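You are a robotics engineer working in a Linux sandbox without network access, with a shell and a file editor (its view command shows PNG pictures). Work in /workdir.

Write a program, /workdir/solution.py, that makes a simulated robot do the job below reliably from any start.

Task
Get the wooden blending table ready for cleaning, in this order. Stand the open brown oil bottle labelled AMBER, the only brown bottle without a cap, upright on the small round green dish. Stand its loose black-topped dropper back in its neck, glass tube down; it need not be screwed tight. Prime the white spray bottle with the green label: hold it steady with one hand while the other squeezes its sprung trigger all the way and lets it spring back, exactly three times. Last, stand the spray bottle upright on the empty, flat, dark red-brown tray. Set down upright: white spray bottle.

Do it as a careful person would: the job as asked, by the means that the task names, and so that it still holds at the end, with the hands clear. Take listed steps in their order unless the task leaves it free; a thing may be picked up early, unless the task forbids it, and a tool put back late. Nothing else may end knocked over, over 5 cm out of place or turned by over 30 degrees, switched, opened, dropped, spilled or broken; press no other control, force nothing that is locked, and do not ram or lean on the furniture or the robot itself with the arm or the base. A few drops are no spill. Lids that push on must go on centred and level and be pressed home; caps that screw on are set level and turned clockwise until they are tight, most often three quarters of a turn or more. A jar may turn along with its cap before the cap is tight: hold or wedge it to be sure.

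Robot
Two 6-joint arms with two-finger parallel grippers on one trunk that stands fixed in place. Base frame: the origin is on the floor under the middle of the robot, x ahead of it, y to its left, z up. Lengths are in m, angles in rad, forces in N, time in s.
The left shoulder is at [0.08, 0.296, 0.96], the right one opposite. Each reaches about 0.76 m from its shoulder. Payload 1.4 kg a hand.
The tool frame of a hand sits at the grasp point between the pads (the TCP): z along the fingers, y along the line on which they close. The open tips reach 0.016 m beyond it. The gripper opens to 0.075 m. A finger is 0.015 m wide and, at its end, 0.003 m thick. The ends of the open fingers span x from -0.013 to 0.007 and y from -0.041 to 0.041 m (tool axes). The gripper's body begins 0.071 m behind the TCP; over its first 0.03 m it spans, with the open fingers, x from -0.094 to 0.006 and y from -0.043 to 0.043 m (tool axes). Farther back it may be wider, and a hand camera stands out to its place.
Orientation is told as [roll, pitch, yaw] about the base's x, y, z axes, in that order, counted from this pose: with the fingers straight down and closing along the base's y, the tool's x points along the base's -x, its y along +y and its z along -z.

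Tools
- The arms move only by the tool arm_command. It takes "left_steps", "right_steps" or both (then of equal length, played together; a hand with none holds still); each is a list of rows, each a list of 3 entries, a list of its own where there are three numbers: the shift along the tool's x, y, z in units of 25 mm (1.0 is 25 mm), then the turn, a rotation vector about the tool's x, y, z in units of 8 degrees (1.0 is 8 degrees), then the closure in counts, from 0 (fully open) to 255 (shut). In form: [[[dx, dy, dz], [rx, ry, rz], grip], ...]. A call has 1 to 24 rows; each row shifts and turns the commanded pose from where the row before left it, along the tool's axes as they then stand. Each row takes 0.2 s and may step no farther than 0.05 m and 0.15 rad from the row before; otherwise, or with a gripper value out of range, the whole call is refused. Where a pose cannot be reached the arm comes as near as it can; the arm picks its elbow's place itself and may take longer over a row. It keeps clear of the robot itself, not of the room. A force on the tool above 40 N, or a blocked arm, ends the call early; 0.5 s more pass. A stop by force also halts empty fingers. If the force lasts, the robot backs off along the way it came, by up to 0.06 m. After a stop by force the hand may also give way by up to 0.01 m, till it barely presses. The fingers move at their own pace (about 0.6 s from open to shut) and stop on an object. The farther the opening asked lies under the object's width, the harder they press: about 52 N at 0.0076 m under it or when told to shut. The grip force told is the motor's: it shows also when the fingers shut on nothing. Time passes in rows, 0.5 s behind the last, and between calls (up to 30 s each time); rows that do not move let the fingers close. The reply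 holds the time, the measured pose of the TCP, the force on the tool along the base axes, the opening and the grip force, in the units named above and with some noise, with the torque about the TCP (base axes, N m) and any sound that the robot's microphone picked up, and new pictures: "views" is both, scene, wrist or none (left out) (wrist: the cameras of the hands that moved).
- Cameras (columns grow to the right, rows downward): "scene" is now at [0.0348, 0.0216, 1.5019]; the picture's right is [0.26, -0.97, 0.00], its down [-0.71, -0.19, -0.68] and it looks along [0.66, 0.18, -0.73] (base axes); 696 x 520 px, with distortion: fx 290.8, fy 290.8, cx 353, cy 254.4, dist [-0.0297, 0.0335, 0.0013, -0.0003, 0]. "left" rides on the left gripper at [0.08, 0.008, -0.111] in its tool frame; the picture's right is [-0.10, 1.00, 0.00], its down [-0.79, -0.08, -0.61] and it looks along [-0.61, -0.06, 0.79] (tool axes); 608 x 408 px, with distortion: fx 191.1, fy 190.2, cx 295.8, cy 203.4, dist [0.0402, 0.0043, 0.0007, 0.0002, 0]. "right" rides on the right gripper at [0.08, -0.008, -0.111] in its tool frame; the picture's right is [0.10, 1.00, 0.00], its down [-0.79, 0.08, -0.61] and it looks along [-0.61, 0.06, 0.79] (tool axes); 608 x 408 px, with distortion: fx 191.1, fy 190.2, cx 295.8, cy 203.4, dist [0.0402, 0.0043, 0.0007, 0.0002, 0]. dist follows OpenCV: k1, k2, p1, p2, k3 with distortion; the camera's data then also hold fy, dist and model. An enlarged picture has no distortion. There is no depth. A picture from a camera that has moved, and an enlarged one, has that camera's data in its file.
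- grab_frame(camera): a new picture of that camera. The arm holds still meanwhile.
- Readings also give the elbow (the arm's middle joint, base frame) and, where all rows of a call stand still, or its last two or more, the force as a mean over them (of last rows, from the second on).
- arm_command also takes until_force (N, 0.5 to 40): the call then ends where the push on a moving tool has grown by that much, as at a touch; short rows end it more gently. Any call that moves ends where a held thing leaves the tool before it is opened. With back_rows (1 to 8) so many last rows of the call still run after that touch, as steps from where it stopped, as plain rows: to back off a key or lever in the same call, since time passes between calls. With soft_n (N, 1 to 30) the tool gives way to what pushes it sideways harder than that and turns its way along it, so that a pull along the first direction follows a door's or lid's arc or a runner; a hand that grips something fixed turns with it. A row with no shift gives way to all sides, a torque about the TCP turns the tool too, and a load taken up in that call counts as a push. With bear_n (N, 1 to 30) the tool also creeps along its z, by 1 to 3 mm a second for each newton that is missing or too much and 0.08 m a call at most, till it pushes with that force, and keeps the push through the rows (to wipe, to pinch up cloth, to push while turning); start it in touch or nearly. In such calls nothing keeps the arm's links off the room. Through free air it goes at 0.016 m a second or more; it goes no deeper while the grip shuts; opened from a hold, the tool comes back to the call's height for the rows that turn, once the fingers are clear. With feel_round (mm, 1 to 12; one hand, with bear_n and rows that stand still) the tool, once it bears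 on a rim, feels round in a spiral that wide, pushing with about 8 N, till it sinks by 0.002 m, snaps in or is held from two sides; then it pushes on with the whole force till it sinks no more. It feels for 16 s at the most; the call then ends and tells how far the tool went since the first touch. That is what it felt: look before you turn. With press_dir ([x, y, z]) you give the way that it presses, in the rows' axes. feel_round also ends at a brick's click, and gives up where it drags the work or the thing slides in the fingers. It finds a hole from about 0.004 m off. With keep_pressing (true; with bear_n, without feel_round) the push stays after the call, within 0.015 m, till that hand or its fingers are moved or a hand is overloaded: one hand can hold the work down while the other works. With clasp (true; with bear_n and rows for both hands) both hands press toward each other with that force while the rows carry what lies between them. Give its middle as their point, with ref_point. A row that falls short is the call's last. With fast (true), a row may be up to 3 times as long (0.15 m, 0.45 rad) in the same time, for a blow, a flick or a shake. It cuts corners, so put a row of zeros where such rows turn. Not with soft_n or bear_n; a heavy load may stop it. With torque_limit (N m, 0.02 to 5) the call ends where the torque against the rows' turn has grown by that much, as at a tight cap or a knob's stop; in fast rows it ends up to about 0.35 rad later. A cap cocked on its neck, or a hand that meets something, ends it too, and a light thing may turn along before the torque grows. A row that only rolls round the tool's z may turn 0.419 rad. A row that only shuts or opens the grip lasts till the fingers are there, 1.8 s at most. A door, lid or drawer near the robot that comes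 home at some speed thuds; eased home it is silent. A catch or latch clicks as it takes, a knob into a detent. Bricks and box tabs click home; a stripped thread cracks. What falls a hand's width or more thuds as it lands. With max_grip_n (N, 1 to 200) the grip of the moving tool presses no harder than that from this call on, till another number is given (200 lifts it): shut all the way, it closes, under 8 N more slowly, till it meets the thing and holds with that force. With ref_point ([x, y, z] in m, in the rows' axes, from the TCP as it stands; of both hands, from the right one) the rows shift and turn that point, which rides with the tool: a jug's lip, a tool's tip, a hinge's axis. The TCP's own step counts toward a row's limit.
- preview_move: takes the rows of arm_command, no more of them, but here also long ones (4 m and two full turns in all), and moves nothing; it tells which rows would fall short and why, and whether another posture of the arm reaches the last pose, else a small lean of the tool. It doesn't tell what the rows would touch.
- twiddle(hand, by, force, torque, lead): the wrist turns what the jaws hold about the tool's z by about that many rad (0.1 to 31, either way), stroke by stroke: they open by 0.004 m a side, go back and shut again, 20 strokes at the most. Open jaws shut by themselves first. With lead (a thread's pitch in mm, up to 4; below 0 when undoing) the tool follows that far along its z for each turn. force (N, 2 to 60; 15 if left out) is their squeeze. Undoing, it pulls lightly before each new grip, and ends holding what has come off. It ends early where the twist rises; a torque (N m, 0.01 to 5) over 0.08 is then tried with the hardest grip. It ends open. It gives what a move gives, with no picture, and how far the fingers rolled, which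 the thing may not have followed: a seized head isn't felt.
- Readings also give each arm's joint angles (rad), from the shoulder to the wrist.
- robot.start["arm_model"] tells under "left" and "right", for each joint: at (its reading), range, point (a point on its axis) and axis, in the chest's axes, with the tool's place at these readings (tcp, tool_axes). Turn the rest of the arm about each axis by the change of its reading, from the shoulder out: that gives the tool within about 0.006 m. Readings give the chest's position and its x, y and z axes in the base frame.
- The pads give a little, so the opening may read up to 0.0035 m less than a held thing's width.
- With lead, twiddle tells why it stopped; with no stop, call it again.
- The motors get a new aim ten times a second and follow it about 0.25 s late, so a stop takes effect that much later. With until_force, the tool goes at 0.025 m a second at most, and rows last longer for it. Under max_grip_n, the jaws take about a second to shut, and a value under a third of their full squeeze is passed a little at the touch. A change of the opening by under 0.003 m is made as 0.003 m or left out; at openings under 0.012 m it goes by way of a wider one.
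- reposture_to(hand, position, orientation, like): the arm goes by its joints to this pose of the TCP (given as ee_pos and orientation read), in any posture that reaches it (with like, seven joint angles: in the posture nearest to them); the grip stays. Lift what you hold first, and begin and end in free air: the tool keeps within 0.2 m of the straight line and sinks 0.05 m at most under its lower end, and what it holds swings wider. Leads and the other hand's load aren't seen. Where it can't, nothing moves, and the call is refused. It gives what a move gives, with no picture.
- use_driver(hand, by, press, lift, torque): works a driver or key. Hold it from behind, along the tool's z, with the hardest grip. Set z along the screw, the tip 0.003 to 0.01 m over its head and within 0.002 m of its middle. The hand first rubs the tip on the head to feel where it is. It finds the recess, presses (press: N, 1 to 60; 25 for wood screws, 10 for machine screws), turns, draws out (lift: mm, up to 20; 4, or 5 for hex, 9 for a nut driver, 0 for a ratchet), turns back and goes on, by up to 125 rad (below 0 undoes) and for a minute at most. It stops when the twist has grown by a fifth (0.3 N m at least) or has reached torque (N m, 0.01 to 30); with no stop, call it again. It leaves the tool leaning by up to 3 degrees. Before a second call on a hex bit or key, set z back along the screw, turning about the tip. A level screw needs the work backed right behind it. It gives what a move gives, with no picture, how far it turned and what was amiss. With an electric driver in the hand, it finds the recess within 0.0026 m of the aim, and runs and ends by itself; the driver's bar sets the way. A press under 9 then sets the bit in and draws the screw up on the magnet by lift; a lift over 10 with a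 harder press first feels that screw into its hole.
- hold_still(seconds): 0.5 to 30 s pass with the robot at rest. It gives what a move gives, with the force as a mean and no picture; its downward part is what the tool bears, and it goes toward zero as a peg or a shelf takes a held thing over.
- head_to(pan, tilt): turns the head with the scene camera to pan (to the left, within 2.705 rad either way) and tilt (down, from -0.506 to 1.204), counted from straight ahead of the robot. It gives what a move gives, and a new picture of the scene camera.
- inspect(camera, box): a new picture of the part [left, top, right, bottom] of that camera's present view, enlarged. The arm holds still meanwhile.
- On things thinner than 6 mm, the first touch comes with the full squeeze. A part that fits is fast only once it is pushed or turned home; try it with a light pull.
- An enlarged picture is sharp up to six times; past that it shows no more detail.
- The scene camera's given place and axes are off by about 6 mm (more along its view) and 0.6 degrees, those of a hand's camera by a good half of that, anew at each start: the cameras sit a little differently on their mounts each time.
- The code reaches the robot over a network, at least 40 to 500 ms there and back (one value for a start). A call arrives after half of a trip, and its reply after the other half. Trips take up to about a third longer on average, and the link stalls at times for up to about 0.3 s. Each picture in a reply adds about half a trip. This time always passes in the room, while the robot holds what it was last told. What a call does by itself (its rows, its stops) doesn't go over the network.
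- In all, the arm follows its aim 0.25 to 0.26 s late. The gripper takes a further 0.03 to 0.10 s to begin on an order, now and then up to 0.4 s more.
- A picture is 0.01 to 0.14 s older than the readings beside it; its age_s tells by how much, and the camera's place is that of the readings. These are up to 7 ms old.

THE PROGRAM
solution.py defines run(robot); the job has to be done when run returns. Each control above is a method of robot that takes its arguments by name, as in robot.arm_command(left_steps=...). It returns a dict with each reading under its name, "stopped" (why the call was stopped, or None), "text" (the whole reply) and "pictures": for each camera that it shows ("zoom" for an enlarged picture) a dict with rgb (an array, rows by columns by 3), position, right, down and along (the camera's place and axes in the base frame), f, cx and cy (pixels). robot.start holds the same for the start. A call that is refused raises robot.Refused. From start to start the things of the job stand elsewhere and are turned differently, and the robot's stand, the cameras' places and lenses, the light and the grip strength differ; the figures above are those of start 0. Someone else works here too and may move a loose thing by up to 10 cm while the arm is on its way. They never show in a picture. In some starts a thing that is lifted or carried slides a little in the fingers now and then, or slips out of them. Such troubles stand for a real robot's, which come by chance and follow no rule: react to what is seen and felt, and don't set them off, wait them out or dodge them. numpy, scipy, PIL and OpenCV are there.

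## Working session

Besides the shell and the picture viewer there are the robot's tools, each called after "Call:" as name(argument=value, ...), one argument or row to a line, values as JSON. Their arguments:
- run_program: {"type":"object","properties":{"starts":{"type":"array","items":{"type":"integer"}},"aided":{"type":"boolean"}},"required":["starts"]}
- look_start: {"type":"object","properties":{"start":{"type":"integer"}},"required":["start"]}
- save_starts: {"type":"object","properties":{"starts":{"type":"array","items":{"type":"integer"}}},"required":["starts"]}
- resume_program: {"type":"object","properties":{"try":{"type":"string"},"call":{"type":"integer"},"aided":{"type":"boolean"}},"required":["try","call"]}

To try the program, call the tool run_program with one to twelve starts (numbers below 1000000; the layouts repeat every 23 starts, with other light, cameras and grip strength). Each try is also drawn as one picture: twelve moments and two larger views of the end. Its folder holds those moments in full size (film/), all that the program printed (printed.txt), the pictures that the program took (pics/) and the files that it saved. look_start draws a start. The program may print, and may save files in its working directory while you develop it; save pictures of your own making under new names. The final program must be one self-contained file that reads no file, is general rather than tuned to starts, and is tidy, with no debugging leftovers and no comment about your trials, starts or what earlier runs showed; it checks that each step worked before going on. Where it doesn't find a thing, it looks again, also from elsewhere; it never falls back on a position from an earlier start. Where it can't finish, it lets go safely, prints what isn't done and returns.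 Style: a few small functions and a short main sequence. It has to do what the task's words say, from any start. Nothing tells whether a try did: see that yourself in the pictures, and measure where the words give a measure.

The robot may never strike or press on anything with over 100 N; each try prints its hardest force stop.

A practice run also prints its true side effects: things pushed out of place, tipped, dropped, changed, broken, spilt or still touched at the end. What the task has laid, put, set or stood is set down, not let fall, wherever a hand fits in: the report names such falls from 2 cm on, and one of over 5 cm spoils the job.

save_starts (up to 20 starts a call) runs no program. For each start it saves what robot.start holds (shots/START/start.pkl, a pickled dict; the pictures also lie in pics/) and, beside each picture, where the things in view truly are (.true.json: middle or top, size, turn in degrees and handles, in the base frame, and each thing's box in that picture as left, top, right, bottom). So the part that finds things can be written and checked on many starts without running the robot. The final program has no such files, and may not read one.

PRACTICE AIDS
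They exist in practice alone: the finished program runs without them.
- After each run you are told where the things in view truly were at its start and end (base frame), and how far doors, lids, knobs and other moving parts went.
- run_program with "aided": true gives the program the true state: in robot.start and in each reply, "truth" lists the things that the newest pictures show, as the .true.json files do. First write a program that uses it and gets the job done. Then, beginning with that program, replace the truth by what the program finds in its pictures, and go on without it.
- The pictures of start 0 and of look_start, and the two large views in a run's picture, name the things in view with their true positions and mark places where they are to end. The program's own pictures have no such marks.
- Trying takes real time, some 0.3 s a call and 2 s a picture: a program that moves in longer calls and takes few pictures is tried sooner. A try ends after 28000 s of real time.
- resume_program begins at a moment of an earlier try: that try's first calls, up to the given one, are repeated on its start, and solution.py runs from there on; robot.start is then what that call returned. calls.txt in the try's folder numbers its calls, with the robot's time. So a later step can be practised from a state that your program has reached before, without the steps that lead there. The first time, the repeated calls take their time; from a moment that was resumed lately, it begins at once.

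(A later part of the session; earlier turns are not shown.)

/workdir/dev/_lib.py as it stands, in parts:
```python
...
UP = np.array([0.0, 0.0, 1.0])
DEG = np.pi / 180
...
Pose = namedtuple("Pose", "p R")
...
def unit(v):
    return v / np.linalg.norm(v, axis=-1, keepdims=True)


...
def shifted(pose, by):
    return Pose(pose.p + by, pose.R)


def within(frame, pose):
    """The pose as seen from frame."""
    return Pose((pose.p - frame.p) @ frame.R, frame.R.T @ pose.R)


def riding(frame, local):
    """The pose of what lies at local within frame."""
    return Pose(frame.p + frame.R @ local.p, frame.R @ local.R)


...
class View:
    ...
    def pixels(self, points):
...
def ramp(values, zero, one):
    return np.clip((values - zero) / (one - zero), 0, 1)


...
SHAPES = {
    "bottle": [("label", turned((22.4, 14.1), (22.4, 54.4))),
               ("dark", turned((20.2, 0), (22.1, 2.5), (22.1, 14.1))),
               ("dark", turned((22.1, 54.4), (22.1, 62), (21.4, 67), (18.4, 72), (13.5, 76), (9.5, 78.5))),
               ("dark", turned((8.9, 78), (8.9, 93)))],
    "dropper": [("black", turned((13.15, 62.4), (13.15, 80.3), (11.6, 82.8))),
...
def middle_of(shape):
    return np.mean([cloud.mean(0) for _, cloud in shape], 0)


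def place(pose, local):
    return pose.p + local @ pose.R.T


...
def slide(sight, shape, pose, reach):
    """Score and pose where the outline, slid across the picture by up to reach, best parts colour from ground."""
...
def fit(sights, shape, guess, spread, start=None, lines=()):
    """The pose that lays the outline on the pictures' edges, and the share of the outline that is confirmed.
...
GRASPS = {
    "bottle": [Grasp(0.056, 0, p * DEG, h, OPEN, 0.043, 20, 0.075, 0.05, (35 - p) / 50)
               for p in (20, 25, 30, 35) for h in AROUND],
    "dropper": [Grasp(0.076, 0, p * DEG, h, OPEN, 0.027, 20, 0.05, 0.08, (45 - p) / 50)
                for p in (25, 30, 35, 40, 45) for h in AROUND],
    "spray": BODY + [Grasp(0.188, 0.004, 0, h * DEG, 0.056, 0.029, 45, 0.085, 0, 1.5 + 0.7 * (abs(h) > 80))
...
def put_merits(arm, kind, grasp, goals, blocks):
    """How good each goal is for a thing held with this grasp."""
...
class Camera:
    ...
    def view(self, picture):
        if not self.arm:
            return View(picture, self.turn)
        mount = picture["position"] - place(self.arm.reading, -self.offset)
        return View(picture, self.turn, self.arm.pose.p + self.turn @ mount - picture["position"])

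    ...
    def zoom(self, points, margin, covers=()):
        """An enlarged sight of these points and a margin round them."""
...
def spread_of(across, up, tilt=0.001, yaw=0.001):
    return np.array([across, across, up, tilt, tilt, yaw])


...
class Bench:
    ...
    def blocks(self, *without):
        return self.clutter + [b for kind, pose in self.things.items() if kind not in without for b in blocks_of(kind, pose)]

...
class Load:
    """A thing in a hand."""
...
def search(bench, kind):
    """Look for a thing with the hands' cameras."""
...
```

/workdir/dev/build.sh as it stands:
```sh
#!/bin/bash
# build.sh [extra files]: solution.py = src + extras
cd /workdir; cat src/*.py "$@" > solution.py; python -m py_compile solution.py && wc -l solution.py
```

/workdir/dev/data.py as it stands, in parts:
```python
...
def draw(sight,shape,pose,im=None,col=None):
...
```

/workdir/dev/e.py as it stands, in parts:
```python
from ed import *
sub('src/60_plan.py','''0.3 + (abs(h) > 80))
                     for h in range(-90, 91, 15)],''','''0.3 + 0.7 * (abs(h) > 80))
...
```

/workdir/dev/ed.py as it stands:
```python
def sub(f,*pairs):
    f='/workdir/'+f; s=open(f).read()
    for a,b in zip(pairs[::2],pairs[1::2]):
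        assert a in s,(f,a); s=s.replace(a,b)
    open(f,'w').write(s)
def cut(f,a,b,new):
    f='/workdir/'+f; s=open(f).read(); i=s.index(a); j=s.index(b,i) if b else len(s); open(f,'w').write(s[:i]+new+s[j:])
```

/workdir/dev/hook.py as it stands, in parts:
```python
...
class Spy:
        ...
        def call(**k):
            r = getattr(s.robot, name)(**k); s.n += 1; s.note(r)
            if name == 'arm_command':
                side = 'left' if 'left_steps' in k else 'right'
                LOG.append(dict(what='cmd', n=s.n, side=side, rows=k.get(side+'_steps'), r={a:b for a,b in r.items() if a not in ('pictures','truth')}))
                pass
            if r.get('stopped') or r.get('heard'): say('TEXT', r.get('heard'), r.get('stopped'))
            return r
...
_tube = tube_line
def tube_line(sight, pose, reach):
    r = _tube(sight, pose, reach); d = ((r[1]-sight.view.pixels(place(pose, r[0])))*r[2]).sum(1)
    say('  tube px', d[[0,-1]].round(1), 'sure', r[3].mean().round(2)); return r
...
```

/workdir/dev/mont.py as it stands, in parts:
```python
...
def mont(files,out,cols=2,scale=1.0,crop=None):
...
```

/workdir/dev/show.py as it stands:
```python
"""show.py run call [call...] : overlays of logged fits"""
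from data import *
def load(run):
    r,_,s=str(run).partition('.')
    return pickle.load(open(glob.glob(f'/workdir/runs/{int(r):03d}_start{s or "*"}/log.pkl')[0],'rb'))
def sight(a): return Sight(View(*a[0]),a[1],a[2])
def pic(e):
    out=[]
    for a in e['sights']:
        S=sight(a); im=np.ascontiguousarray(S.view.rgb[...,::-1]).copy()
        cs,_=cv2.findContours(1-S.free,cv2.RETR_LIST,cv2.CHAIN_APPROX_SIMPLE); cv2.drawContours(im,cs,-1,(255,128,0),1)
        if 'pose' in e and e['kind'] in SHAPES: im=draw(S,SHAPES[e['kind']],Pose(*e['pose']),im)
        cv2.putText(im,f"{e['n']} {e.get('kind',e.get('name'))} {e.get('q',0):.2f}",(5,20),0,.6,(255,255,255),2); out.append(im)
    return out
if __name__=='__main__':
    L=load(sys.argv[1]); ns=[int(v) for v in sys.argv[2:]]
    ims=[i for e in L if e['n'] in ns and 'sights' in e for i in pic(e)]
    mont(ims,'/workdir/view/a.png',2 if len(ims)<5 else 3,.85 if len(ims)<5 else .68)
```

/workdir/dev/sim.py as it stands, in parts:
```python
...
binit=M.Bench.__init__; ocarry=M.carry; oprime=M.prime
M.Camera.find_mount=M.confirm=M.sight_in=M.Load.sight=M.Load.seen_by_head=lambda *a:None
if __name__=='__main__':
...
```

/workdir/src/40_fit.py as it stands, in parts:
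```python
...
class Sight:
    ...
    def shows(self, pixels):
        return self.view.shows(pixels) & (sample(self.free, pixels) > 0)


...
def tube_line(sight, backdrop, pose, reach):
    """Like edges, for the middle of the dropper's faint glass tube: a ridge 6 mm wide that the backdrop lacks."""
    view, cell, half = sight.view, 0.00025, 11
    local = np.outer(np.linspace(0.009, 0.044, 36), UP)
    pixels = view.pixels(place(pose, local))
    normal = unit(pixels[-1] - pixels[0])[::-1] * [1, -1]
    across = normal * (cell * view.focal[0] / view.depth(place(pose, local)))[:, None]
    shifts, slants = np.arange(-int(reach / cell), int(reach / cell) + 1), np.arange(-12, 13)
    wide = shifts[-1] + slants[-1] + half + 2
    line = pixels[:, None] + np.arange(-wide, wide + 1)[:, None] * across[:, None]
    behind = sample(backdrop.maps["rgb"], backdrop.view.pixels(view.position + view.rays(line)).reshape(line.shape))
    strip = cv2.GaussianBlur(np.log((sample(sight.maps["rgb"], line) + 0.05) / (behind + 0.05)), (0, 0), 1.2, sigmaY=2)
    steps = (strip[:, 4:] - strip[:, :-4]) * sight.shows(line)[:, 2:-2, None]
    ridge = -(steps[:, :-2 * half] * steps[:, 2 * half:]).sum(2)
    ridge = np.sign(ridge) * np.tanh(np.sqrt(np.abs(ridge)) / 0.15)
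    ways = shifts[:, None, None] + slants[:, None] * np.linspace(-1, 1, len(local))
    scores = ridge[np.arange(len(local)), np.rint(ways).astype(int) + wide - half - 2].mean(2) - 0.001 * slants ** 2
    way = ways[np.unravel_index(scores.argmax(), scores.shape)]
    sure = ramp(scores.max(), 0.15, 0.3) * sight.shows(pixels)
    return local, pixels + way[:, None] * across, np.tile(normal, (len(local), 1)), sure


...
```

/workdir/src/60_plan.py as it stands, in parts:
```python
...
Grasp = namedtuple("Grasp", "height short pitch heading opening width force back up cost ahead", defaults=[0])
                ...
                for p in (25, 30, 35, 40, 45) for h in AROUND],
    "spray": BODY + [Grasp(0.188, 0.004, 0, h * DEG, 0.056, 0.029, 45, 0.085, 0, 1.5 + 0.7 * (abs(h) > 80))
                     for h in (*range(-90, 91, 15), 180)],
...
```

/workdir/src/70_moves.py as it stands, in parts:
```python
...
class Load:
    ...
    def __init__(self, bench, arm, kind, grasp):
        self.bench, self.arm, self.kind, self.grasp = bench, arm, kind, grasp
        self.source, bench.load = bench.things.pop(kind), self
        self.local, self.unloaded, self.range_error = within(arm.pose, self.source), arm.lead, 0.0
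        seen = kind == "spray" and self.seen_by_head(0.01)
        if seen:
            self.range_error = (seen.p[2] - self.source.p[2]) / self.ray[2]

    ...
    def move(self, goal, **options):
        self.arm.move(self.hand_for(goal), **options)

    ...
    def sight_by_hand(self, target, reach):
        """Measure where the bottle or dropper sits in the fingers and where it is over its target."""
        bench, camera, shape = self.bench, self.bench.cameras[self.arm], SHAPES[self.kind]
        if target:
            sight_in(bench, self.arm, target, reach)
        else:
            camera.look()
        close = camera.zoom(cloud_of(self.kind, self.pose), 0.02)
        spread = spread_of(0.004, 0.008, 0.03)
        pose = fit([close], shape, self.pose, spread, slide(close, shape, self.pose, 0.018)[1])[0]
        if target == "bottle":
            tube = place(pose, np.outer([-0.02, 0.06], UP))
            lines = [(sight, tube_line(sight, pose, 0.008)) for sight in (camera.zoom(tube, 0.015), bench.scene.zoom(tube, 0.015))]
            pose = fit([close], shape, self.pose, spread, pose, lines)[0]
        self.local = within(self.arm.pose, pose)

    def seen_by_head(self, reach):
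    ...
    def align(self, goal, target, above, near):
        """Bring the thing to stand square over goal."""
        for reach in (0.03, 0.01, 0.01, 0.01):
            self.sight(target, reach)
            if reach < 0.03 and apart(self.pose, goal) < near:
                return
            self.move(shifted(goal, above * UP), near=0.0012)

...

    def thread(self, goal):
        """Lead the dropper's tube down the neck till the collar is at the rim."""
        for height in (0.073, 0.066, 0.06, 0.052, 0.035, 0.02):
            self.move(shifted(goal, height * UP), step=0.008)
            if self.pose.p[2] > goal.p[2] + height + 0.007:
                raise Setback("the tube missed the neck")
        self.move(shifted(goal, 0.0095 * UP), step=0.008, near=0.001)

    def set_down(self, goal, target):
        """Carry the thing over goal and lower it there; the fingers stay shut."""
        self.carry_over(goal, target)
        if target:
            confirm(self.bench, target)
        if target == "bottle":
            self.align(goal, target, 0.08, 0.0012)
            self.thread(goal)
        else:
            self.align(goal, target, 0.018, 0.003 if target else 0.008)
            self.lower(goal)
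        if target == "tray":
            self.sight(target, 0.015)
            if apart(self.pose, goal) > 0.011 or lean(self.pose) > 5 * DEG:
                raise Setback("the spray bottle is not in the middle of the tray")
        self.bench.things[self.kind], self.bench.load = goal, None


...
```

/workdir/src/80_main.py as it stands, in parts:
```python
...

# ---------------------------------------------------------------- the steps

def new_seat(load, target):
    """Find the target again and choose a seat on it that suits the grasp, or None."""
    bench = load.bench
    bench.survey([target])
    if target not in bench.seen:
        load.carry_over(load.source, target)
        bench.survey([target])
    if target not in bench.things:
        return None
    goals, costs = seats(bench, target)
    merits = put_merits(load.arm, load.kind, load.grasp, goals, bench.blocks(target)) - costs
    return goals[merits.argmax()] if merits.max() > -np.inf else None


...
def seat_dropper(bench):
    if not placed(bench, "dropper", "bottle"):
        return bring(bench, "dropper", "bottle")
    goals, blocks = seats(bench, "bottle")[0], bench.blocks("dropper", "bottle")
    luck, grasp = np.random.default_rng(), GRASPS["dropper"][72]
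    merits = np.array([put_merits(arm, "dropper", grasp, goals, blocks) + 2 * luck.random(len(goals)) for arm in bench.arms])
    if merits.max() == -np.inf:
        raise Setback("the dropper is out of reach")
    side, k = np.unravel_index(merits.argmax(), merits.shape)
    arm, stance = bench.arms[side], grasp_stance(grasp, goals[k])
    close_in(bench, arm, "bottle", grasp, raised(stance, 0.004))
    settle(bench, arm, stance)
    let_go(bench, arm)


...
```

View /workdir/view/a.png

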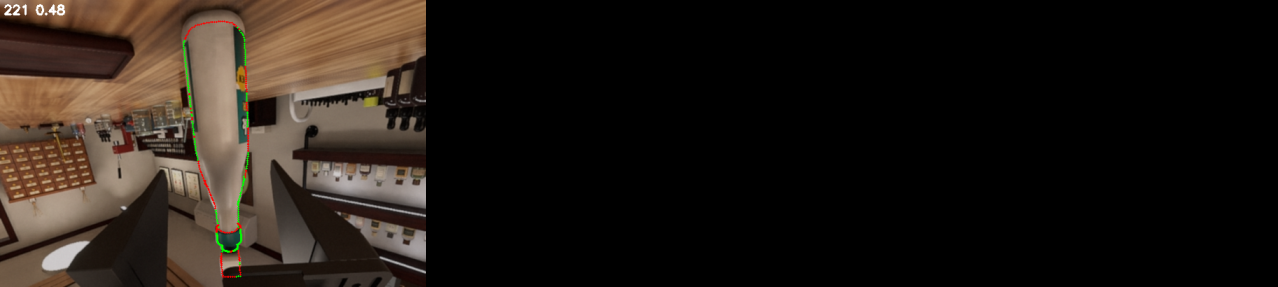

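```bash
cd /workdir && python - <<'E'
import glob,re,numpy as np
for f in sorted(glob.glob('runs/02[1-4]*/log.txt')):
    out={'left':[],'right':[]}
    for l in open(f):
        m=re.search(r'shut (\w+) ([\d.]+) ([\d.]+) shift \[(.*?)\]',l)
        if m:
            w=float(m[2]); F=float(m[3]); k='B' if w>.054 else 'p' if F>50 else 'n' if F>30 else 'b' if w>.035 else 'd'
            s=np.array(m[4].split(),float).round().astype(int); t=f"{k}({s[0]},{s[1]},{s[2]})"
            if t not in out[m[1]]: out[m[1]].append(t)
    print(f[6:8]+'.'+f.split('start')[1].split('/')[0],'L',*out['left'][:6],' R',*out['right'][:5])
E
```

```text
21.4 L B(2,9,-13) b(6,10,-7) d(3,-1,-7) B(14,20,-13) B(17,17,-14) B(11,18,-14)  R p(13,3,2) p(19,2,2) n(12,3,1)
21.5 L b(14,-4,0) d(15,-4,0) B(2,-3,-4) n(4,-3,-2)  R n(7,4,0) p(5,5,0)
21.6 L b(1,12,0) d(-1,13,4) p(-1,5,2)  R B(-5,-12,-4) B(-7,-12,-4)
21.7 L b(1,-12,1) d(3,-7,3) p(-8,-12,4) n(-4,-12,7)  R n(4,-1,3) B(-2,-4,0)
21.8 L n(-17,-10,-1) d(-10,-12,2) B(-13,-4,1)  R n(-3,9,8) b(-7,8,1) n(-1,5,10) p(-3,8,6) n(0,3,8)
21.9 L b(26,-3,0) d(27,2,2) p(18,-6,-2)  R B(17,-7,-4) B(11,-5,-2) B(12,-8,-3)
22.10 L b(-1,-10,-2) d(1,-12,1) p(-2,-8,0)  R B(-10,5,-3) B(-11,4,-4)
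22.12 L b(-11,-4,-4) d(-8,-3,0) p(-7,0,-5)  R B(-4,-1,-7) n(4,2,-6)
22.13 L b(10,3,-1) b(12,4,0) d(7,11,-1) n(0,-6,2)  R B(10,0,-6)
22.14 L b(-12,0,-1) d(-18,3,5) B(-25,5,6) B(-27,3,6)  R n(4,-1,-4) p(5,1,-5)
22.4 L B(13,2,-6) b(13,0,-3) d(12,-6,0) B(9,12,-6)  R p(4,2,0) n(7,0,-2)
22.8 L n(-10,-10,4)  R n(-6,3,4)
23.15 L n(4,5,-3) b(6,5,2) d(10,6,4) p(6,0,2) n(6,0,2)  R B(4,-6,-1) n(10,-1,11)
23.16 L b(8,-4,2) d(8,-5,2) n(5,-10,4) n(5,-6,6) n(2,-12,3) d(1,-5,2)  R
23.17 L n(13,1,-6) d(5,-4,-6) B(10,-2,-9) B(10,-3,-7) B(8,-3,-8) B(6,-4,-8)  R b(0,0,1) p(1,4,-3) p(0,0,-4) p(0,1,-4)
23.18 L b(5,7,-3) d(5,2,0) n(17,0,-5) p(2,6,-6)  R B(-28,-6,-7) n(-8,4,9)
23.19 L b(6,6,-2) d(0,7,1) B(0,9,-4)  R p(16,-1,-6) n(21,0,-4)
23.20 L b(6,0,-2) d(5,-1,1) p(0,2,-5) n(-1,7,-3)  R B(-7,-5,-3)
23.21 L n(-1,-6,1) b(-18,1,-1) d(1,-5,0) B(-2,5,-6)  R p(-6,-2,-2) n(0,0,2)
23.22 L b(-7,-3,0) d(-6,-4,3) B(-18,7,-5)  R n(-15,4,0) n(-4,6,2) n(-15,9,0) p(-8,10,3) n(-6,9,6)
24.13 L b(10,6,0) d(5,12,0)  R B(8,-3,-4) B(5,-8,-1) B(10,-8,-2)
24.16 L b(6,-7,1) d(5,-5,2) p(5,-10,5)  R B(12,0,0) B(11,0,1)
24.17 L d(13,-1,-4)  R n(4,2,1) b(7,-1,0) n(5,3,-2) n(8,3,5)
24.22 L b(-5,-2,0) d(-7,-4,3) B(-19,4,-3)  R n(-16,4,-1) n(-8,10,4) p(-10,9,4) n(-9,10,3)
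24.4 L B(8,1,-6) b(16,1,-2) d(15,-4,1) B(8,14,-7) B(9,12,-7)  R p(4,5,0)
24.8 L d(-8,-13,2) B(-16,-4,0)  R n(-8,2,4) b(-8,4,1) n(-6,0,7) p(-9,3,5) n(-6,1,7)
```

```bash
cd /workdir
grep -n 'shut.*0.05[5-9]\|shut.*0.0[23][0-9].* 4[0-9]\.' runs/023_start18/log.txt runs/022_start14/log.txt runs/023_start22/log.txt runs/023_start17/log.txt | cut -c1-110 | head -16; cd dev; cat > d1.py <<'E'
"""d1.py RUN.S:call.. : last wrist spray fit before the call, from several depths"""
from show import *
ims=[]
for a in sys.argv[1:]:
    r,n=a.split(':'); e=[e for e in load(r) if e['what']=='locate' and e['kind']=='spray' and e['k'].get('up') and e['n']<=int(n)][-1]
    S=sight(e['sights'][0]); g=Pose(*e['guess']); sh=SHAPES['spray']; ray=unit(place(g,middle_of(sh))-S.view.position); out=[]
    for d in np.linspace(-.036,.036,7):
        sc,st=slide(S,sh,shifted(g,d*ray),.012); p,q=fit([S],sh,g,spread_of(.012,.015),st); out.append(f"{sc:.2f}>{(p.p-g.p)@ray*1000:.0f}/{q:.2f}/{slide(S,sh,p,.002)[0]:.2f}")
    print(a,*out)
    ims.append(pic(e)[0])
mont(ims,'/workdir/view/a.png',3,.65)
E
python d1.py 24.22:221 23.18:240 22.14:215 23.22:28 23.22:254 23.17:398
```

```text
runs/023_start18/log.txt:106:#183 t239 shut left 0.0304 41.9 shift [16.8  0.5 -4.9] turn [1.2 2.8 2.4]
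runs/023_start18/log.txt:137:#239 t314 shut right 0.0564 41.8 shift [-28.5  -6.5  -7.3] turn [ 0.4 -2.1 -0.5]
runs/023_start18/log.txt:165:#289 t390 shut right 0.0334 40.5 shift [-8.1  3.9  9.4] turn [-0.2 -2.1  1. ]
runs/022_start14/log.txt:84:#161 t177 shut right 0.0304 40.6 shift [ 3.7 -0.8 -4.1] turn [-0.   2.7 -1.7]
runs/022_start14/log.txt:101:#209 t235 shut left 0.0563 41.6 shift [-25.    4.6   6.3] turn [ 0.5 -3.9  0.2]
runs/022_start14/log.txt:129:#259 t297 shut left 0.0564 41.4 shift [-26.9   2.8   5.5] turn [ 0.4 -4.1  0.2]
runs/023_start22/log.txt:18:#28 t46 shut right 0.0303 43.2 shift [-15.    4.1  -0.1] turn [ 0.1 -0.5  0.7]
runs/023_start22/log.txt:133:#254 t380 shut right 0.0303 43.1 shift [-4.4  5.7  1.5] turn [ 0.4 -0.9  1.3]
runs/023_start22/log.txt:150:#287 t431 shut right 0.0303 43.2 shift [-15.2   9.1   0.5] turn [ 0.2 -0.9  1.4]
runs/023_start22/log.txt:181:#346 t518 shut left 0.0562 43.9 shift [-18.5   7.   -5. ] turn [-0.6 -0.3  0.4]
runs/023_start22/log.txt:209:#398 t602 shut right 0.0307 43.7 shift [-5.7  9.4  5.6] turn [ 0.2 -0.8  1.7]
runs/023_start17/log.txt:14:#23 t32 shut left 0.0301 44.2 shift [13.4  0.8 -6. ] turn [-0.6  4.2 -0.6]
runs/023_start17/log.txt:119:#234 t223 shut left 0.0566 44.7 shift [10.5 -1.7 -8.7] turn [ 1.   0.4 -3.5]
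runs/023_start17/log.txt:135:#270 t270 shut left 0.0566 44.5 shift [ 9.8 -2.8 -7.1] turn [ 0.8  0.6 -3.6]
runs/023_start17/log.txt:154:#312 t322 shut left 0.0566 45.8 shift [ 8.1 -2.8 -8. ] turn [ 0.8  0.6 -3.5]
runs/023_start17/log.txt:172:#357 t375 shut left 0.0566 45.0 shift [ 6.5 -3.5 -7.9] turn [ 0.7  0.7 -3.6]
24.22:221 0.23>1/0.56/0.38 0.27>-0/0.54/0.38 0.33>7/0.58/0.38 0.38>0/0.54/0.38 0.38>14/0.58/0.38 0.36>18/0.58/0.37 0.31>24/0.55/0.37
23.18:240 0.14>-4/0.38/0.27 0.19>-4/0.39/0.28 0.25>-3/0.39/0.28 0.28>-3/0.39/0.28 0.27>6/0.41/0.28 0.23>9/0.42/0.28 0.16>11/0.42/0.27
22.14:215 0.27>-3/0.60/0.52 0.32>-3/0.61/0.52 0.40>-3/0.61/0.52 0.50>-3/0.60/0.52 0.37>-2/0.60/0.51 0.27>-0/0.58/0.50 0.22>2/0.57/0.49
23.22:28 0.20>-6/0.39/0.33 0.28>-5/0.39/0.33 0.26>-5/0.40/0.33 0.31>-3/0.38/0.32 0.28>-2/0.38/0.33 0.21>-1/0.38/0.33 0.20>-1/0.38/0.33
23.22:254 0.14>-22/0.25/0.18 0.19>-2/0.38/0.36 0.24>-1/0.40/0.36 0.34>-1/0.41/0.36 0.28>-1/0.41/0.36 0.21>-1/0.40/0.36 0.18>1/0.40/0.35
23.17:398 0.27>-11/0.43/0.34 0.29>-2/0.47/0.32 0.29>1/0.51/0.28 0.26>1/0.51/0.28 0.24>1/0.50/0.28 0.23>1/0.51/0.28 0.17>1/0.50/0.28
```

View /workdir/view/a.png

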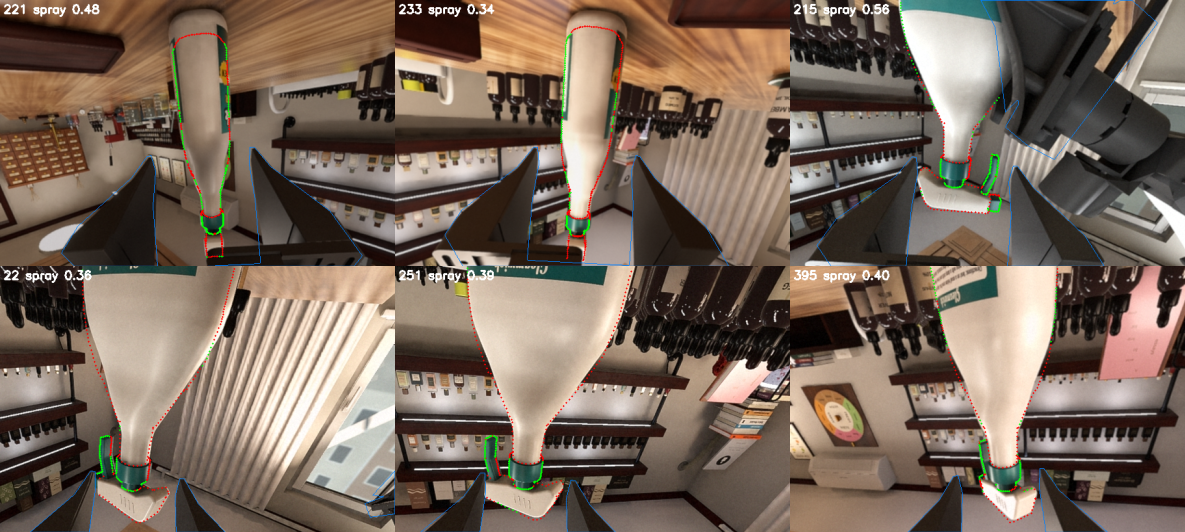

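```bash
cd /workdir/dev && cat > d2.py <<'E'
from show import *
ims=[]
for r,n,d in (('23.18',233,-.028),('24.22',221,-.016),('24.16',0,0)):
    e=[e for e in load(r) if e['what']=='locate' and e['kind']=='spray' and e['k'].get('up') and (e['n']==n or not n)]; e=e[-1]
    S=sight(e['sights'][0]); P=Pose(*e['pose']); sh=SHAPES['spray']; ray=unit(place(P,.215*UP)-S.view.position)
    print(r,e['n'],'cam',(S.view.position-P.p).round(3),S.view.focal)
    c=int(S.view.pixels(place(P,.1*UP))[0])
    for Q in (P,shifted(P,d*ray)):
        im=draw(S,sh,Q,np.ascontiguousarray(S.view.rgb[...,::-1]).copy()); ims.append(im[:,c-65:c+65])
mont(ims,'/workdir/view/a.png',6,1.5)
E
python d2.py
```

```text
23.18 233 cam [-0.17  -0.176  0.068] [299.2 299.2]
24.22 221 cam [-0.169  0.18   0.069] [287.1 287.1]
24.16 236 cam [-0.236 -0.054  0.077] [299. 299.]
```

View /workdir/view/a.png

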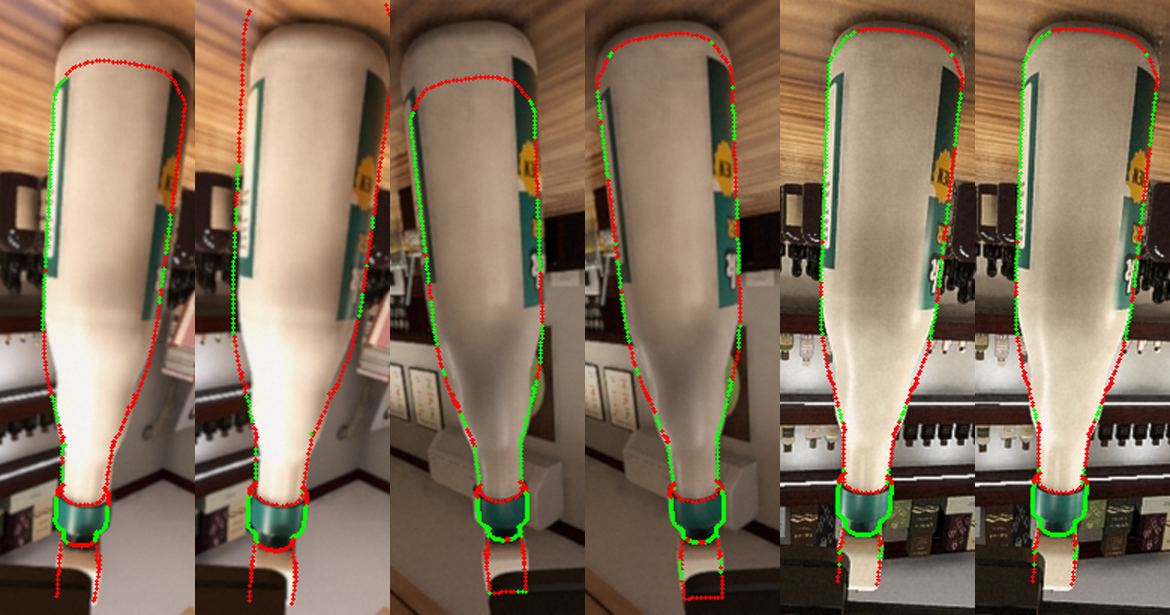

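```bash
cd /workdir && python - <<'E'
import sys; sys.path.insert(0,'dev')
from ed import *
sub('src/60_plan.py','Grasp(0.188, 0.004, 0, h * DEG, 0.056, 0.029, 45, 0.085, 0,','Grasp(0.187, -0.005, 0, h * DEG, 0.056, 0.03, 45, 0.094, 0,')
sub('src/40_fit.py','sure = ramp(scores.max(), 0.15, 0.3) * sight.shows(pixels)','sure = 2 * ramp(scores.max(), 0.08, 0.2) * sight.shows(pixels)')
sub('src/70_moves.py',
'''        self.local, self.unloaded, self.range_error = within(arm.pose, self.source), arm.lead, 0.0
''','''        self.local = self.as_picked = within(arm.pose, self.source)
        self.unloaded, self.range_error, self.backdrop = arm.lead, 0.0, None
''',
'''        spread = spread_of(0.004, 0.008, 0.03)
        pose = fit([close], shape, self.pose, spread, slide(close, shape, self.pose, 0.018)[1])[0]
        if target == "bottle":
            tube = place(pose, np.outer([-0.02, 0.06], UP))
            lines = [(sight, tube_line(sight, pose, 0.008)) for sight in (camera.zoom(tube, 0.015), bench.scene.zoom(tube, 0.015))]
            pose = fit([close], shape, self.pose, spread, pose, lines)[0]
        self.local = within(self.arm.pose, pose)
''','''        picked, spread = riding(self.arm.pose, self.as_picked), spread_of(0.004, 0.02, 0.025)
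        pose, quality = fit([close], shape, picked, spread, slide(close, shape, self.pose, 0.018)[1])
        if target == "bottle":
            side = bench.scene.zoom(place(pose, np.outer([-0.02, 0.06], UP)), 0.015)
            pose, quality = fit([close], shape, picked, spread, pose, [(side, tube_line(side, self.backdrop, pose, 0.01))])
        if quality > 0.3:
            self.local = within(self.arm.pose, pose)
''',
'''    def thread(self, goal):
        """Lead the dropper's tube down the neck till the collar is at the rim."""
''','''    def thread(self, goal):
        """Picture the space over the neck without the tube, then lead the tube down till the collar is at the rim."""
        above = self.pose
        self.move(shifted(above, 0.045 * UP))
        self.backdrop = self.bench.scene.zoom(place(goal, np.outer([0.06, 0.14], UP)), 0.02)
        self.move(above, near=0.004)
        self.align(goal, "bottle", 0.08, 0.0012)
''',
'''            self.align(goal, target, 0.08, 0.0012)
            self.thread(goal)
''','''            self.thread(goal)
''')
sub('dev/hook.py','def tube_line(sight, pose, reach):\n    r = _tube(sight, pose, reach)','def tube_line(sight, back, pose, reach):\n    r = _tube(sight, back, pose, reach)')
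E
grep -n "def carry" -A26 src/80_main.py | head -30
```

```text
79:def carry(bench, plan, target=None):
80-    """Take a thing to its goal; if that can't be done, put it back."""
81-    if not plan:
82-        raise Setback("there is no way to reach and carry the thing")
83-    arm, kind, grasp, goal = plan
84-    take_hold(bench, arm, kind, grasp)
85-    load = Load(bench, arm, kind, grasp)
86-    for attempt in range(7):
87-        try:
88-            load.lift()
89-            if attempt and target:
90-                goal = new_seat(load, target)
91-            if not goal or attempt > 3:
92-                goal, target = load.source, None
93-            load.set_down(goal, target)
94-            break
95-        except Setback as trouble:
96-            if not arm.holding:
97-                raise
98-            print(trouble)
99-    if target == "bottle":
100-        settle(bench, arm, grasp_stance(grasp, goal))
101-    let_go(bench, arm)
102-
103-
104-def clear_away(bench, kind):
105-    """Stand the spray bottle where it neither hides nor hinders the other things, least of all this one."""
```

```bash
cd /workdir && python - <<'E'
import sys; sys.path.insert(0,'dev')
from ed import *
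sub('src/80_main.py',
'''    for attempt in range(7):
''','''    patience = 9 if kind == "dropper" else 4
    for attempt in range(patience + 3):
''',
'if not goal or attempt > 3:','if not goal or attempt >= patience:',
'''    merits = put_merits(load.arm, load.kind, load.grasp, goals, bench.blocks(target)) - costs
''','''    merits = put_merits(load.arm, load.kind, load.grasp, goals, bench.blocks(target)) - costs
    merits += (target == "bottle") * LUCK.random(len(goals))
''',
'''    luck, grasp = np.random.default_rng(), GRASPS["dropper"][72]
    merits = np.array([put_merits(arm, "dropper", grasp, goals, blocks) + 2 * luck.random(len(goals)) for arm in bench.arms])
''','''    grasp = next(grasp for grasp in GRASPS["dropper"] if grasp.pitch > 32 * DEG)
    merits = np.array([put_merits(arm, "dropper", grasp, goals, blocks) + 2 * LUCK.random(len(goals)) for arm in bench.arms])
''',
'''# ---------------------------------------------------------------- the steps
''','''# ---------------------------------------------------------------- the steps

LUCK = np.random.default_rng(0)  # varies the side from which the dropper is tried again

''')
E
dev/build.sh dev/hook.py; cd dev; python sim.py 'range(23)' '[0]'
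```

```text
1517 solution.pymultiprocessing.pool.RemoteTraceback: 
"""
Traceback (most recent call last):
  File "/workdir/dev/sim.py", line 50, in trial
    with contextlib.redirect_stdout(out): M.run(Fake(d))
                                          ~~~~~^^^^^^^^^
  File "/workdir/dev/_lib.py", line 1391, in run
    to_do[0][1](bench)
    ~~~~~~~~~~~^^^^^^^
  File "/workdir/dev/_lib.py", line 1318, in seat_dropper
    return bring(bench, "dropper", "bottle")
  File "/workdir/dev/_lib.py", line 1305, in bring
    carry(bench, plan, target)
    ~~~~~^^^^^^^^^^^^^^^^^^^^^
  File "/workdir/dev/sim.py", line 41, in carry
    ocarry(b,plan,target); p=b.things[plan.kind]
    ~~~~~~^^^^^^^^^^^^^^^
  File "/workdir/dev/_lib.py", line 1242, in carry
    load.set_down(goal, target)
    ~~~~~~~~~~~~~^^^^^^^^^^^^^^
  File "/workdir/dev/_lib.py", line 1115, in set_down
    self.thread(goal)
    ~~~~~~~~~~~^^^^^^
  File "/workdir/dev/_lib.py", line 1100, in thread
    self.backdrop = self.bench.scene.zoom(place(goal, np.outer([0.06, 0.14], UP)), 0.02)
                    ~~~~~~~~~~~~~~~~~~~~~^^^^^^^^^^^^^^^^^^^^^^^^^^^^^^^^^^^^^^^^^^^^^^^
  File "/workdir/dev/_lib.py", line 821, in zoom
    view = self.view(self.picture)
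                     ^^^^^^^^^^^^
AttributeError: 'Camera' object has no attribute 'picture'
"""

The above exception was the direct cause of the following exception:

Traceback (most recent call last):
  File "/workdir/dev/sim.py", line 58, in <module>
    for r in p.imap(trial,[(s,k) for s in ss for k in seeds]):
             ~~~~~~^^^^^^^^^^^^^^^^^^^^^^^^^^^^^^^^^^^^^^^^^^
AttributeError: 'Camera' object has no attribute 'picture'
```

Call:
run_program(
  starts=[13,17,25,26,28,30],
  aided=true,
)

```text
start 13: the program ran to its end; ended at 626 s after 671 calls; force stops 0; side effects: none; picture: runs/025_start13/film.png
truly, at the start (base frame, m): dropper bottle middle [0.641, 0.285, 0.977], turned -26.0 degrees; card dish middle [0.481, 0.383, 0.935], turned -32.0 degrees; trigger bottle of glass cleaner middle [0.33, 0.244, 1.065], turned 44.0 degrees; spray bottle trigger middle [0.304, 0.219, 1.155], turned to -0.0 degrees (shut 0.0, open 20.0); card tray middle [0.505, 0.034, 0.936], turned 112.0 degrees; dropper cap middle [0.612, 0.457, 1.004], turned -43.0 degrees; dropper bottle middle [0.612, 0.457, 0.977], turned -43.0 degrees; dropper cap middle [0.618, 0.506, 1.004], turned -133.0 degrees; dropper bottle middle [0.618, 0.506, 0.977], turned -133.0 degrees; dropper cap middle [0.618, 0.559, 1.004], turned 72.0 degrees; dropper bottle middle [0.618, 0.559, 0.977], turned 72.0 degrees; dropper bottle middle [0.716, 0.4, 0.994], turned 146.0 degrees; dropper bottle middle [0.716, 0.349, 0.994], turned -145.0 degrees; dropper cap middle [0.577, 0.701, 1.004], turned -126.0 degrees; dropper bottle middle [0.713, 0.457, 0.994], turned 170.0 degrees; dropper bottle middle [0.577, 0.701, 0.977], turned -126.0 degrees
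truly, at the end (base frame, m): dropper bottle middle [0.481, 0.382, 0.981], turned -48.0 degrees; card dish middle [0.481, 0.383, 0.935], turned -32.0 degrees; dropper cap middle [0.481, 0.382, 1.01], turned -119.0 degrees; trigger bottle of glass cleaner middle [0.502, 0.034, 1.071], turned 108.0 degrees; spray bottle trigger middle [0.513, -0.001, 1.161], turned to -0.0 degrees (shut 0.0, open 20.0); card tray middle [0.505, 0.034, 0.936], turned 112.0 degrees; dropper cap middle [0.612, 0.457, 1.004], turned -43.0 degrees; dropper cap middle [0.618, 0.506, 1.004], turned -133.0 degrees; dropper bottle middle [0.612, 0.457, 0.977], turned -43.0 degrees; dropper cap middle [0.618, 0.559, 1.004], turned 72.0 degrees; dropper bottle middle [0.618, 0.506, 0.977], turned -133.0 degrees
truly, parts that move: spray bottle trigger turns from 0 (shut) to 20 (open) degrees: -0 at the start, -0 to 20 on the way, -0 at the end
the bottle is not to be seen
Done.

start 17: the program ran to its end; ended at 346 s after 361 calls; force stops 0; side effects: none; picture: runs/025_start17/film.png
truly, at the start (base frame, m): dropper bottle middle [0.651, -0.124, 0.977], turned -169.0 degrees; card dish middle [0.434, -0.123, 0.935], turned -30.0 degrees; dropper cap middle [0.57, 0.1, 0.985], turned -90.0 degrees; trigger bottle of glass cleaner middle [0.559, -0.191, 1.065], turned 77.0 degrees; spray bottle trigger middle [0.551, -0.227, 1.155], turned to -0.0 degrees (shut 0.0, open 20.0); card tray middle [0.542, -0.374, 0.936], turned 129.0 degrees; dropper bottle middle [0.677, 0.301, 0.977], turned -126.0 degrees; dropper bottle middle [0.681, 0.355, 0.977], turned 167.0 degrees; dropper cap middle [0.677, 0.301, 1.004], turned -126.0 degrees; dropper cap middle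 [0.681, 0.355, 1.004], turned 167.0 degrees; dropper bottle middle [0.725, 0.395, 0.977], turned -73.0 degrees; dropper bottle middle [0.718, 0.159, 0.977], turned 72.0 degrees; dropper cap middle [0.725, 0.395, 1.004], turned -73.0 degrees
truly, at the end (base frame, m): dropper bottle middle [0.434, -0.125, 0.981], turned -163.0 degrees; card dish middle [0.434, -0.123, 0.935], turned -30.0 degrees; dropper cap middle [0.434, -0.125, 1.01], turned -153.0 degrees; trigger bottle of glass cleaner middle [0.54, -0.374, 1.071], turned 129.0 degrees; spray bottle trigger middle [0.562, -0.403, 1.161], turned to -0.0 degrees (shut 0.0, open 20.0); card tray middle [0.542, -0.374, 0.936], turned 129.0 degrees
truly, parts that move: spray bottle trigger turns from 0 (shut) to 20 (open) degrees: -0 at the start, -0 to 20 on the way, -0 at the end
Done.

start 25: the program ran to its end; ended at 462 s after 370 calls; force stops 0; side effects: none; picture: runs/025_start25/film.png
truly, at the start (base frame, m): dropper bottle middle [0.593, 0.134, 0.977], turned 99.0 degrees; card dish middle [0.44, 0.108, 0.935], turned 85.0 degrees; dropper cap middle [0.57, 0.3, 0.985], turned -90.0 degrees; trigger bottle of glass cleaner middle [0.465, 0.011, 1.065], turned -11.0 degrees; spray bottle trigger middle [0.429, 0.018, 1.155], turned to -0.0 degrees (shut 0.0, open 20.0); card tray middle [0.621, -0.106, 0.936], turned 91.0 degrees; dropper bottle middle [0.712, 0.257, 0.977], turned -43.0 degrees; dropper bottle middle [0.718, 0.306, 0.977], turned -133.0 degrees; dropper bottle middle [0.718, 0.359, 0.977], turned 72.0 degrees; dropper bottle middle [0.677, 0.501, 0.977], turned -126.0 degrees; dropper cap middle [0.712, 0.257, 1.004], turned -43.0 degrees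; dropper cap middle [0.718, 0.306, 1.004], turned -133.0 degrees; dropper cap middle [0.718, 0.359, 1.004], turned 72.0 degrees; blotter stand middle [0.74, -0.25, 0.95], turned -90.0 degrees; dropper cap middle [0.677, 0.501, 1.004], turned -126.0 degrees
truly, at the end (base frame, m): dropper bottle middle [0.438, 0.104, 0.981], turned 38.0 degrees; card dish middle [0.44, 0.108, 0.935], turned 85.0 degrees; dropper cap middle [0.438, 0.104, 1.01], turned 139.0 degrees; trigger bottle of glass cleaner middle [0.638, -0.11, 1.071], turned -77.0 degrees; spray bottle trigger middle [0.63, -0.075, 1.161], turned to -0.0 degrees (shut 0.0, open 20.0); card tray middle [0.626, -0.105, 0.936], turned 90.0 degrees
truly, parts that move: spray bottle trigger turns from 0 (shut) to 20 (open) degrees: -0 at the start, -0 to 20 on the way, -0 at the end
the spray bottle is not in the middle of the tray
Done.

start 26: the program ran to its end; ended at 401 s after 335 calls; force stops 0; side effects: none; picture: runs/025_start26/film.png
truly, at the start (base frame, m): dropper bottle middle [0.599, 0.249, 0.977], turned -165.0 degrees; card dish middle [0.517, 0.355, 0.935], turned -138.0 degrees; dropper cap middle [0.52, 0.45, 0.985], turned -90.0 degrees; trigger bottle of glass cleaner middle [0.409, 0.195, 1.065], turned 136.0 degrees; spray bottle trigger middle [0.435, 0.17, 1.155], turned to -0.0 degrees (shut 0.0, open 20.0); card tray middle [0.584, -0.074, 0.936], turned 96.0 degrees; dropper cap middle [0.662, 0.407, 1.004], turned -43.0 degrees; dropper bottle middle [0.662, 0.407, 0.977], turned -43.0 degrees; dropper cap middle [0.668, 0.456, 1.004], turned -133.0 degrees; dropper bottle middle [0.668, 0.456, 0.977], turned -133.0 degrees; dropper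 cap middle [0.668, 0.509, 1.004], turned 72.0 degrees; dropper bottle middle [0.668, 0.509, 0.977], turned 72.0 degrees
truly, at the end (base frame, m): dropper bottle middle [0.521, 0.351, 0.981], turned -143.0 degrees; card dish middle [0.517, 0.355, 0.935], turned -138.0 degrees; dropper cap middle [0.521, 0.351, 1.01], turned -121.0 degrees; trigger bottle of glass cleaner middle [0.575, -0.08, 1.071], turned 93.0 degrees; spray bottle trigger middle [0.577, -0.116, 1.161], turned to -0.0 degrees (shut 0.0, open 20.0); card tray middle [0.584, -0.074, 0.936], turned 96.0 degrees; dropper cap middle [0.662, 0.407, 1.004], turned -43.0 degrees
truly, parts that move: spray bottle trigger turns from 0 (shut) to 20 (open) degrees: -0 at the start, -0 to 20 on the way, -0 at the end; balance power switch turns from -10 (shut) to 10 (open) degrees: -10 at the start, -10 to -10 on the way, -10 at the end
Done.

start 28: the program ran to its end; ended at 354 s after 393 calls; force stops 0; side effects: none; picture: runs/025_start28/film.png
truly, at the start (base frame, m): dropper bottle middle [0.686, 0.277, 0.977], turned -20.0 degrees; card dish middle [0.566, 0.356, 0.935], turned 63.0 degrees; dropper cap middle [0.57, 0.45, 0.985], turned -90.0 degrees; trigger bottle of glass cleaner middle [0.488, 0.178, 1.065], turned 176.0 degrees; spray bottle trigger middle [0.525, 0.175, 1.155], turned to -0.0 degrees (shut 0.0, open 20.0); card tray middle [0.616, -0.089, 0.936], turned -107.0 degrees; dropper bottle middle [0.712, 0.407, 0.977], turned -43.0 degrees; dropper cap middle [0.712, 0.407, 1.004], turned -43.0 degrees; dropper bottle middle [0.718, 0.456, 0.977], turned -133.0 degrees
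truly, at the end (base frame, m): dropper bottle middle [0.567, 0.357, 0.981], turned -28.0 degrees; card dish middle [0.566, 0.356, 0.935], turned 64.0 degrees; dropper cap middle [0.567, 0.357, 1.01], turned -114.0 degrees; trigger bottle of glass cleaner middle [0.623, -0.095, 1.071], turned 83.0 degrees; spray bottle trigger middle [0.619, -0.131, 1.161], turned to -0.0 degrees (shut 0.0, open 20.0); card tray middle [0.616, -0.089, 0.936], turned -107.0 degrees
truly, parts that move: spray bottle trigger turns from 0 (shut) to 20 (open) degrees: -0 at the start, -0 to 20 on the way, -0 at the end; balance power switch turns from -10 (shut) to 10 (open) degrees: -10 at the start, -10 to -10 on the way, -10 at the end
the tube missed the neck
the tube missed the neck
Done.

start 30: the program ran to its end; ended at 380 s after 321 calls; force stops 0; side effects: none; picture: runs/025_start30/film.png
truly, at the start (base frame, m): dropper bottle middle [0.661, 0.189, 0.977], turned 40.0 degrees; card dish middle [0.518, 0.297, 0.935], turned -33.0 degrees; dropper cap middle [0.57, 0.4, 0.985], turned -90.0 degrees; trigger bottle of glass cleaner middle [0.462, 0.143, 1.065], turned -134.0 degrees; spray bottle trigger middle [0.487, 0.169, 1.155], turned to -0.0 degrees (shut 0.0, open 20.0); card tray middle [0.544, -0.174, 0.936], turned -124.0 degrees; dropper bottle middle [0.712, 0.357, 0.977], turned -43.0 degrees; dropper cap middle [0.712, 0.357, 1.004], turned -43.0 degrees; dropper bottle middle [0.718, 0.406, 0.977], turned -133.0 degrees; dropper cap middle [0.718, 0.406, 1.004], turned -133.0 degrees; dropper bottle middle [0.718, 0.459, 0.977], turned 72.0 degrees
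truly, at the end (base frame, m): dropper bottle middle [0.524, 0.298, 0.981], turned 51.0 degrees; card dish middle [0.518, 0.297, 0.935], turned -33.0 degrees; dropper cap middle [0.524, 0.298, 1.01], turned -81.0 degrees; trigger bottle of glass cleaner middle [0.541, -0.172, 1.071], turned -124.0 degrees; spray bottle trigger middle [0.561, -0.142, 1.161], turned to -0.0 degrees (shut 0.0, open 20.0); card tray middle [0.544, -0.174, 0.936], turned -124.0 degrees
truly, parts that move: spray bottle trigger turns from 0 (shut) to 20 (open) degrees: -0 at the start, -0 to 20 on the way, -0 at the end; balance power switch turns from -10 (shut) to 10 (open) degrees: -10 at the start, -10 to -10 on the way, -10 at the end
Done.
```

```bash
cd /workdir
sed -i 's/^M.Camera.find_mount=/M.Camera.zoom=M.Camera.find_mount=/' dev/sim.py; grep -E 'PLAN|SETBACK|SURVEY|COLLAR' runs/025_start13/log.txt | cut -c1-120; sed -n '/PLAN dropper/,/COLLAR True/p' runs/025_start28/log.txt | grep -E 'REL|tube|SETB|COLLAR|PLAN|shut' | cut -c1-110
```

```text
#10 t9 SURVEY unseen [] gone [] edge 0.285 clutter 17
#10 t9 PLAN spray -> None right z0.065 p20 h47->30 [0.336 0.254] [ 0.355 -0.12 ]
#81 t86 SURVEY unseen [] gone [] edge 0.285 clutter 17
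#81 t86 PLAN bottle -> dish left z0.056 p35 h20->10 [0.651 0.289] [0.488 0.388]
#136 t131 SURVEY unseen [] gone [] edge 0.285 clutter 17
#136 t131 PLAN dropper -> bottle left z0.076 p45 h10->-10 [0.477 0.507] [0.49  0.389]
#194 t179 COLLAR False true [ 0.  0. 29.] 0 0
#210 t193 COLLAR False true [ 0.  0. 29.] 0 0
#224 t205 COLLAR False true [ 0.  0. 29.] 0 0
#237 t216 COLLAR False true [ 0.  0. 29.] 0 0
#249 t226 COLLAR False true [ 0.  0. 29.] 0 0
#262 t237 COLLAR False true [ 0.  0. 29.] 0 0
#277 t250 COLLAR False true [ 0.  0. 29.] 0 0
#289 t260 COLLAR False true [ 0.  0. 29.] 0 0
#315 t279 SURVEY unseen ['bottle'] gone ['bottle'] edge 0.28 clutter 17
#347 t310 SETBACK the bottle is not to be seen
#357 t312 SURVEY unseen ['bottle'] gone ['bottle'] edge 0.285 clutter 17
#369 t326 PLAN spray -> None right z0.065 p20 h31->45 [ 0.363 -0.122] [ 0.355 -0.03 ]
#430 t384 SURVEY unseen ['bottle'] gone ['bottle'] edge 0.285 clutter 17
#442 t398 PLAN spray -> None right z0.065 p20 h47->30 [ 0.357 -0.027] [ 0.415 -0.12 ]
#497 t453 SURVEY unseen [] gone [] edge 0.285 clutter 17
#512 t466 COLLAR False true [ 0.  0. 29.] 0 0
#524 t476 COLLAR True true [ 0.  0. 29.] 0 0
#533 t484 SURVEY unseen [] gone [] edge 0.285 clutter 17
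#591 t546 SURVEY unseen [] gone [] edge 0.285 clutter 17
#591 t546 PLAN spray -> tray left z0.187 p0 h-89->-8 [ 0.413 -0.121] [0.507 0.029]
#671 t624 SURVEY unseen [] gone [] edge 0.285 clutter 17
#125 t116 PLAN dropper -> bottle left z0.076 p30 h0->-10 [0.571 0.451] [0.57  0.359]
#141 t134 shut left 0.027 16.5 shift [ 4.8 -3.6 -0.6] turn [-0.7  2.1 -0.4]
#158 t147   tube px [1.7 4.1] sure 2.0
#158 t147 REL est [  0.1  -0.7 111.5] err [-0.9  0.3 -2.5]
#167 t152   tube px [3.9 6.4] sure 2.0
#167 t152 REL est [ -0.1   1.2 110.5] err [-1.1  0.2 -2.5]
#174 t156   tube px [5.6 7. ] sure 2.0
#174 t156 REL est [ -0.1  -0.9 108.4] err [-0.1  0.1 -2.6]
#177 t161 SETBACK the tube missed the neck
#194 t171   tube px [3.4 5.8] sure 2.0
#194 t171 REL est [  0.6   1.5 113.7] err [-1.4  0.5 -2.3]
#202 t176   tube px [ 9.1 10.6] sure 2.0
#202 t176 REL est [ -1.7  -0.  108.7] err [-1.7 -1.  -3.3]
#210 t180   tube px [6.8 7. ] sure 2.0
#210 t180 REL est [  1.1   0.1 111.2] err [-0.9  0.1 -2.8]
#219 t186   tube px [5.1 5.2] sure 2.0
#219 t186 REL est [  0.5   1.2 108.2] err [ 0.5  1.2 -1.8]
#225 t194 SETBACK the tube missed the neck
#243 t206   tube px [5.6 8.2] sure 2.0
#243 t206 REL est [ -5.    1.1 111.2] err [-1.   0.1 -2.8]
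#252 t211   tube px [7.3 8.7] sure 2.0
#252 t211 REL est [ -0.1  -0.2 107.2] err [-0.1  0.8 -2.8]
#264 t225 COLLAR True true [ 0.  0. 29.] 0 0
```

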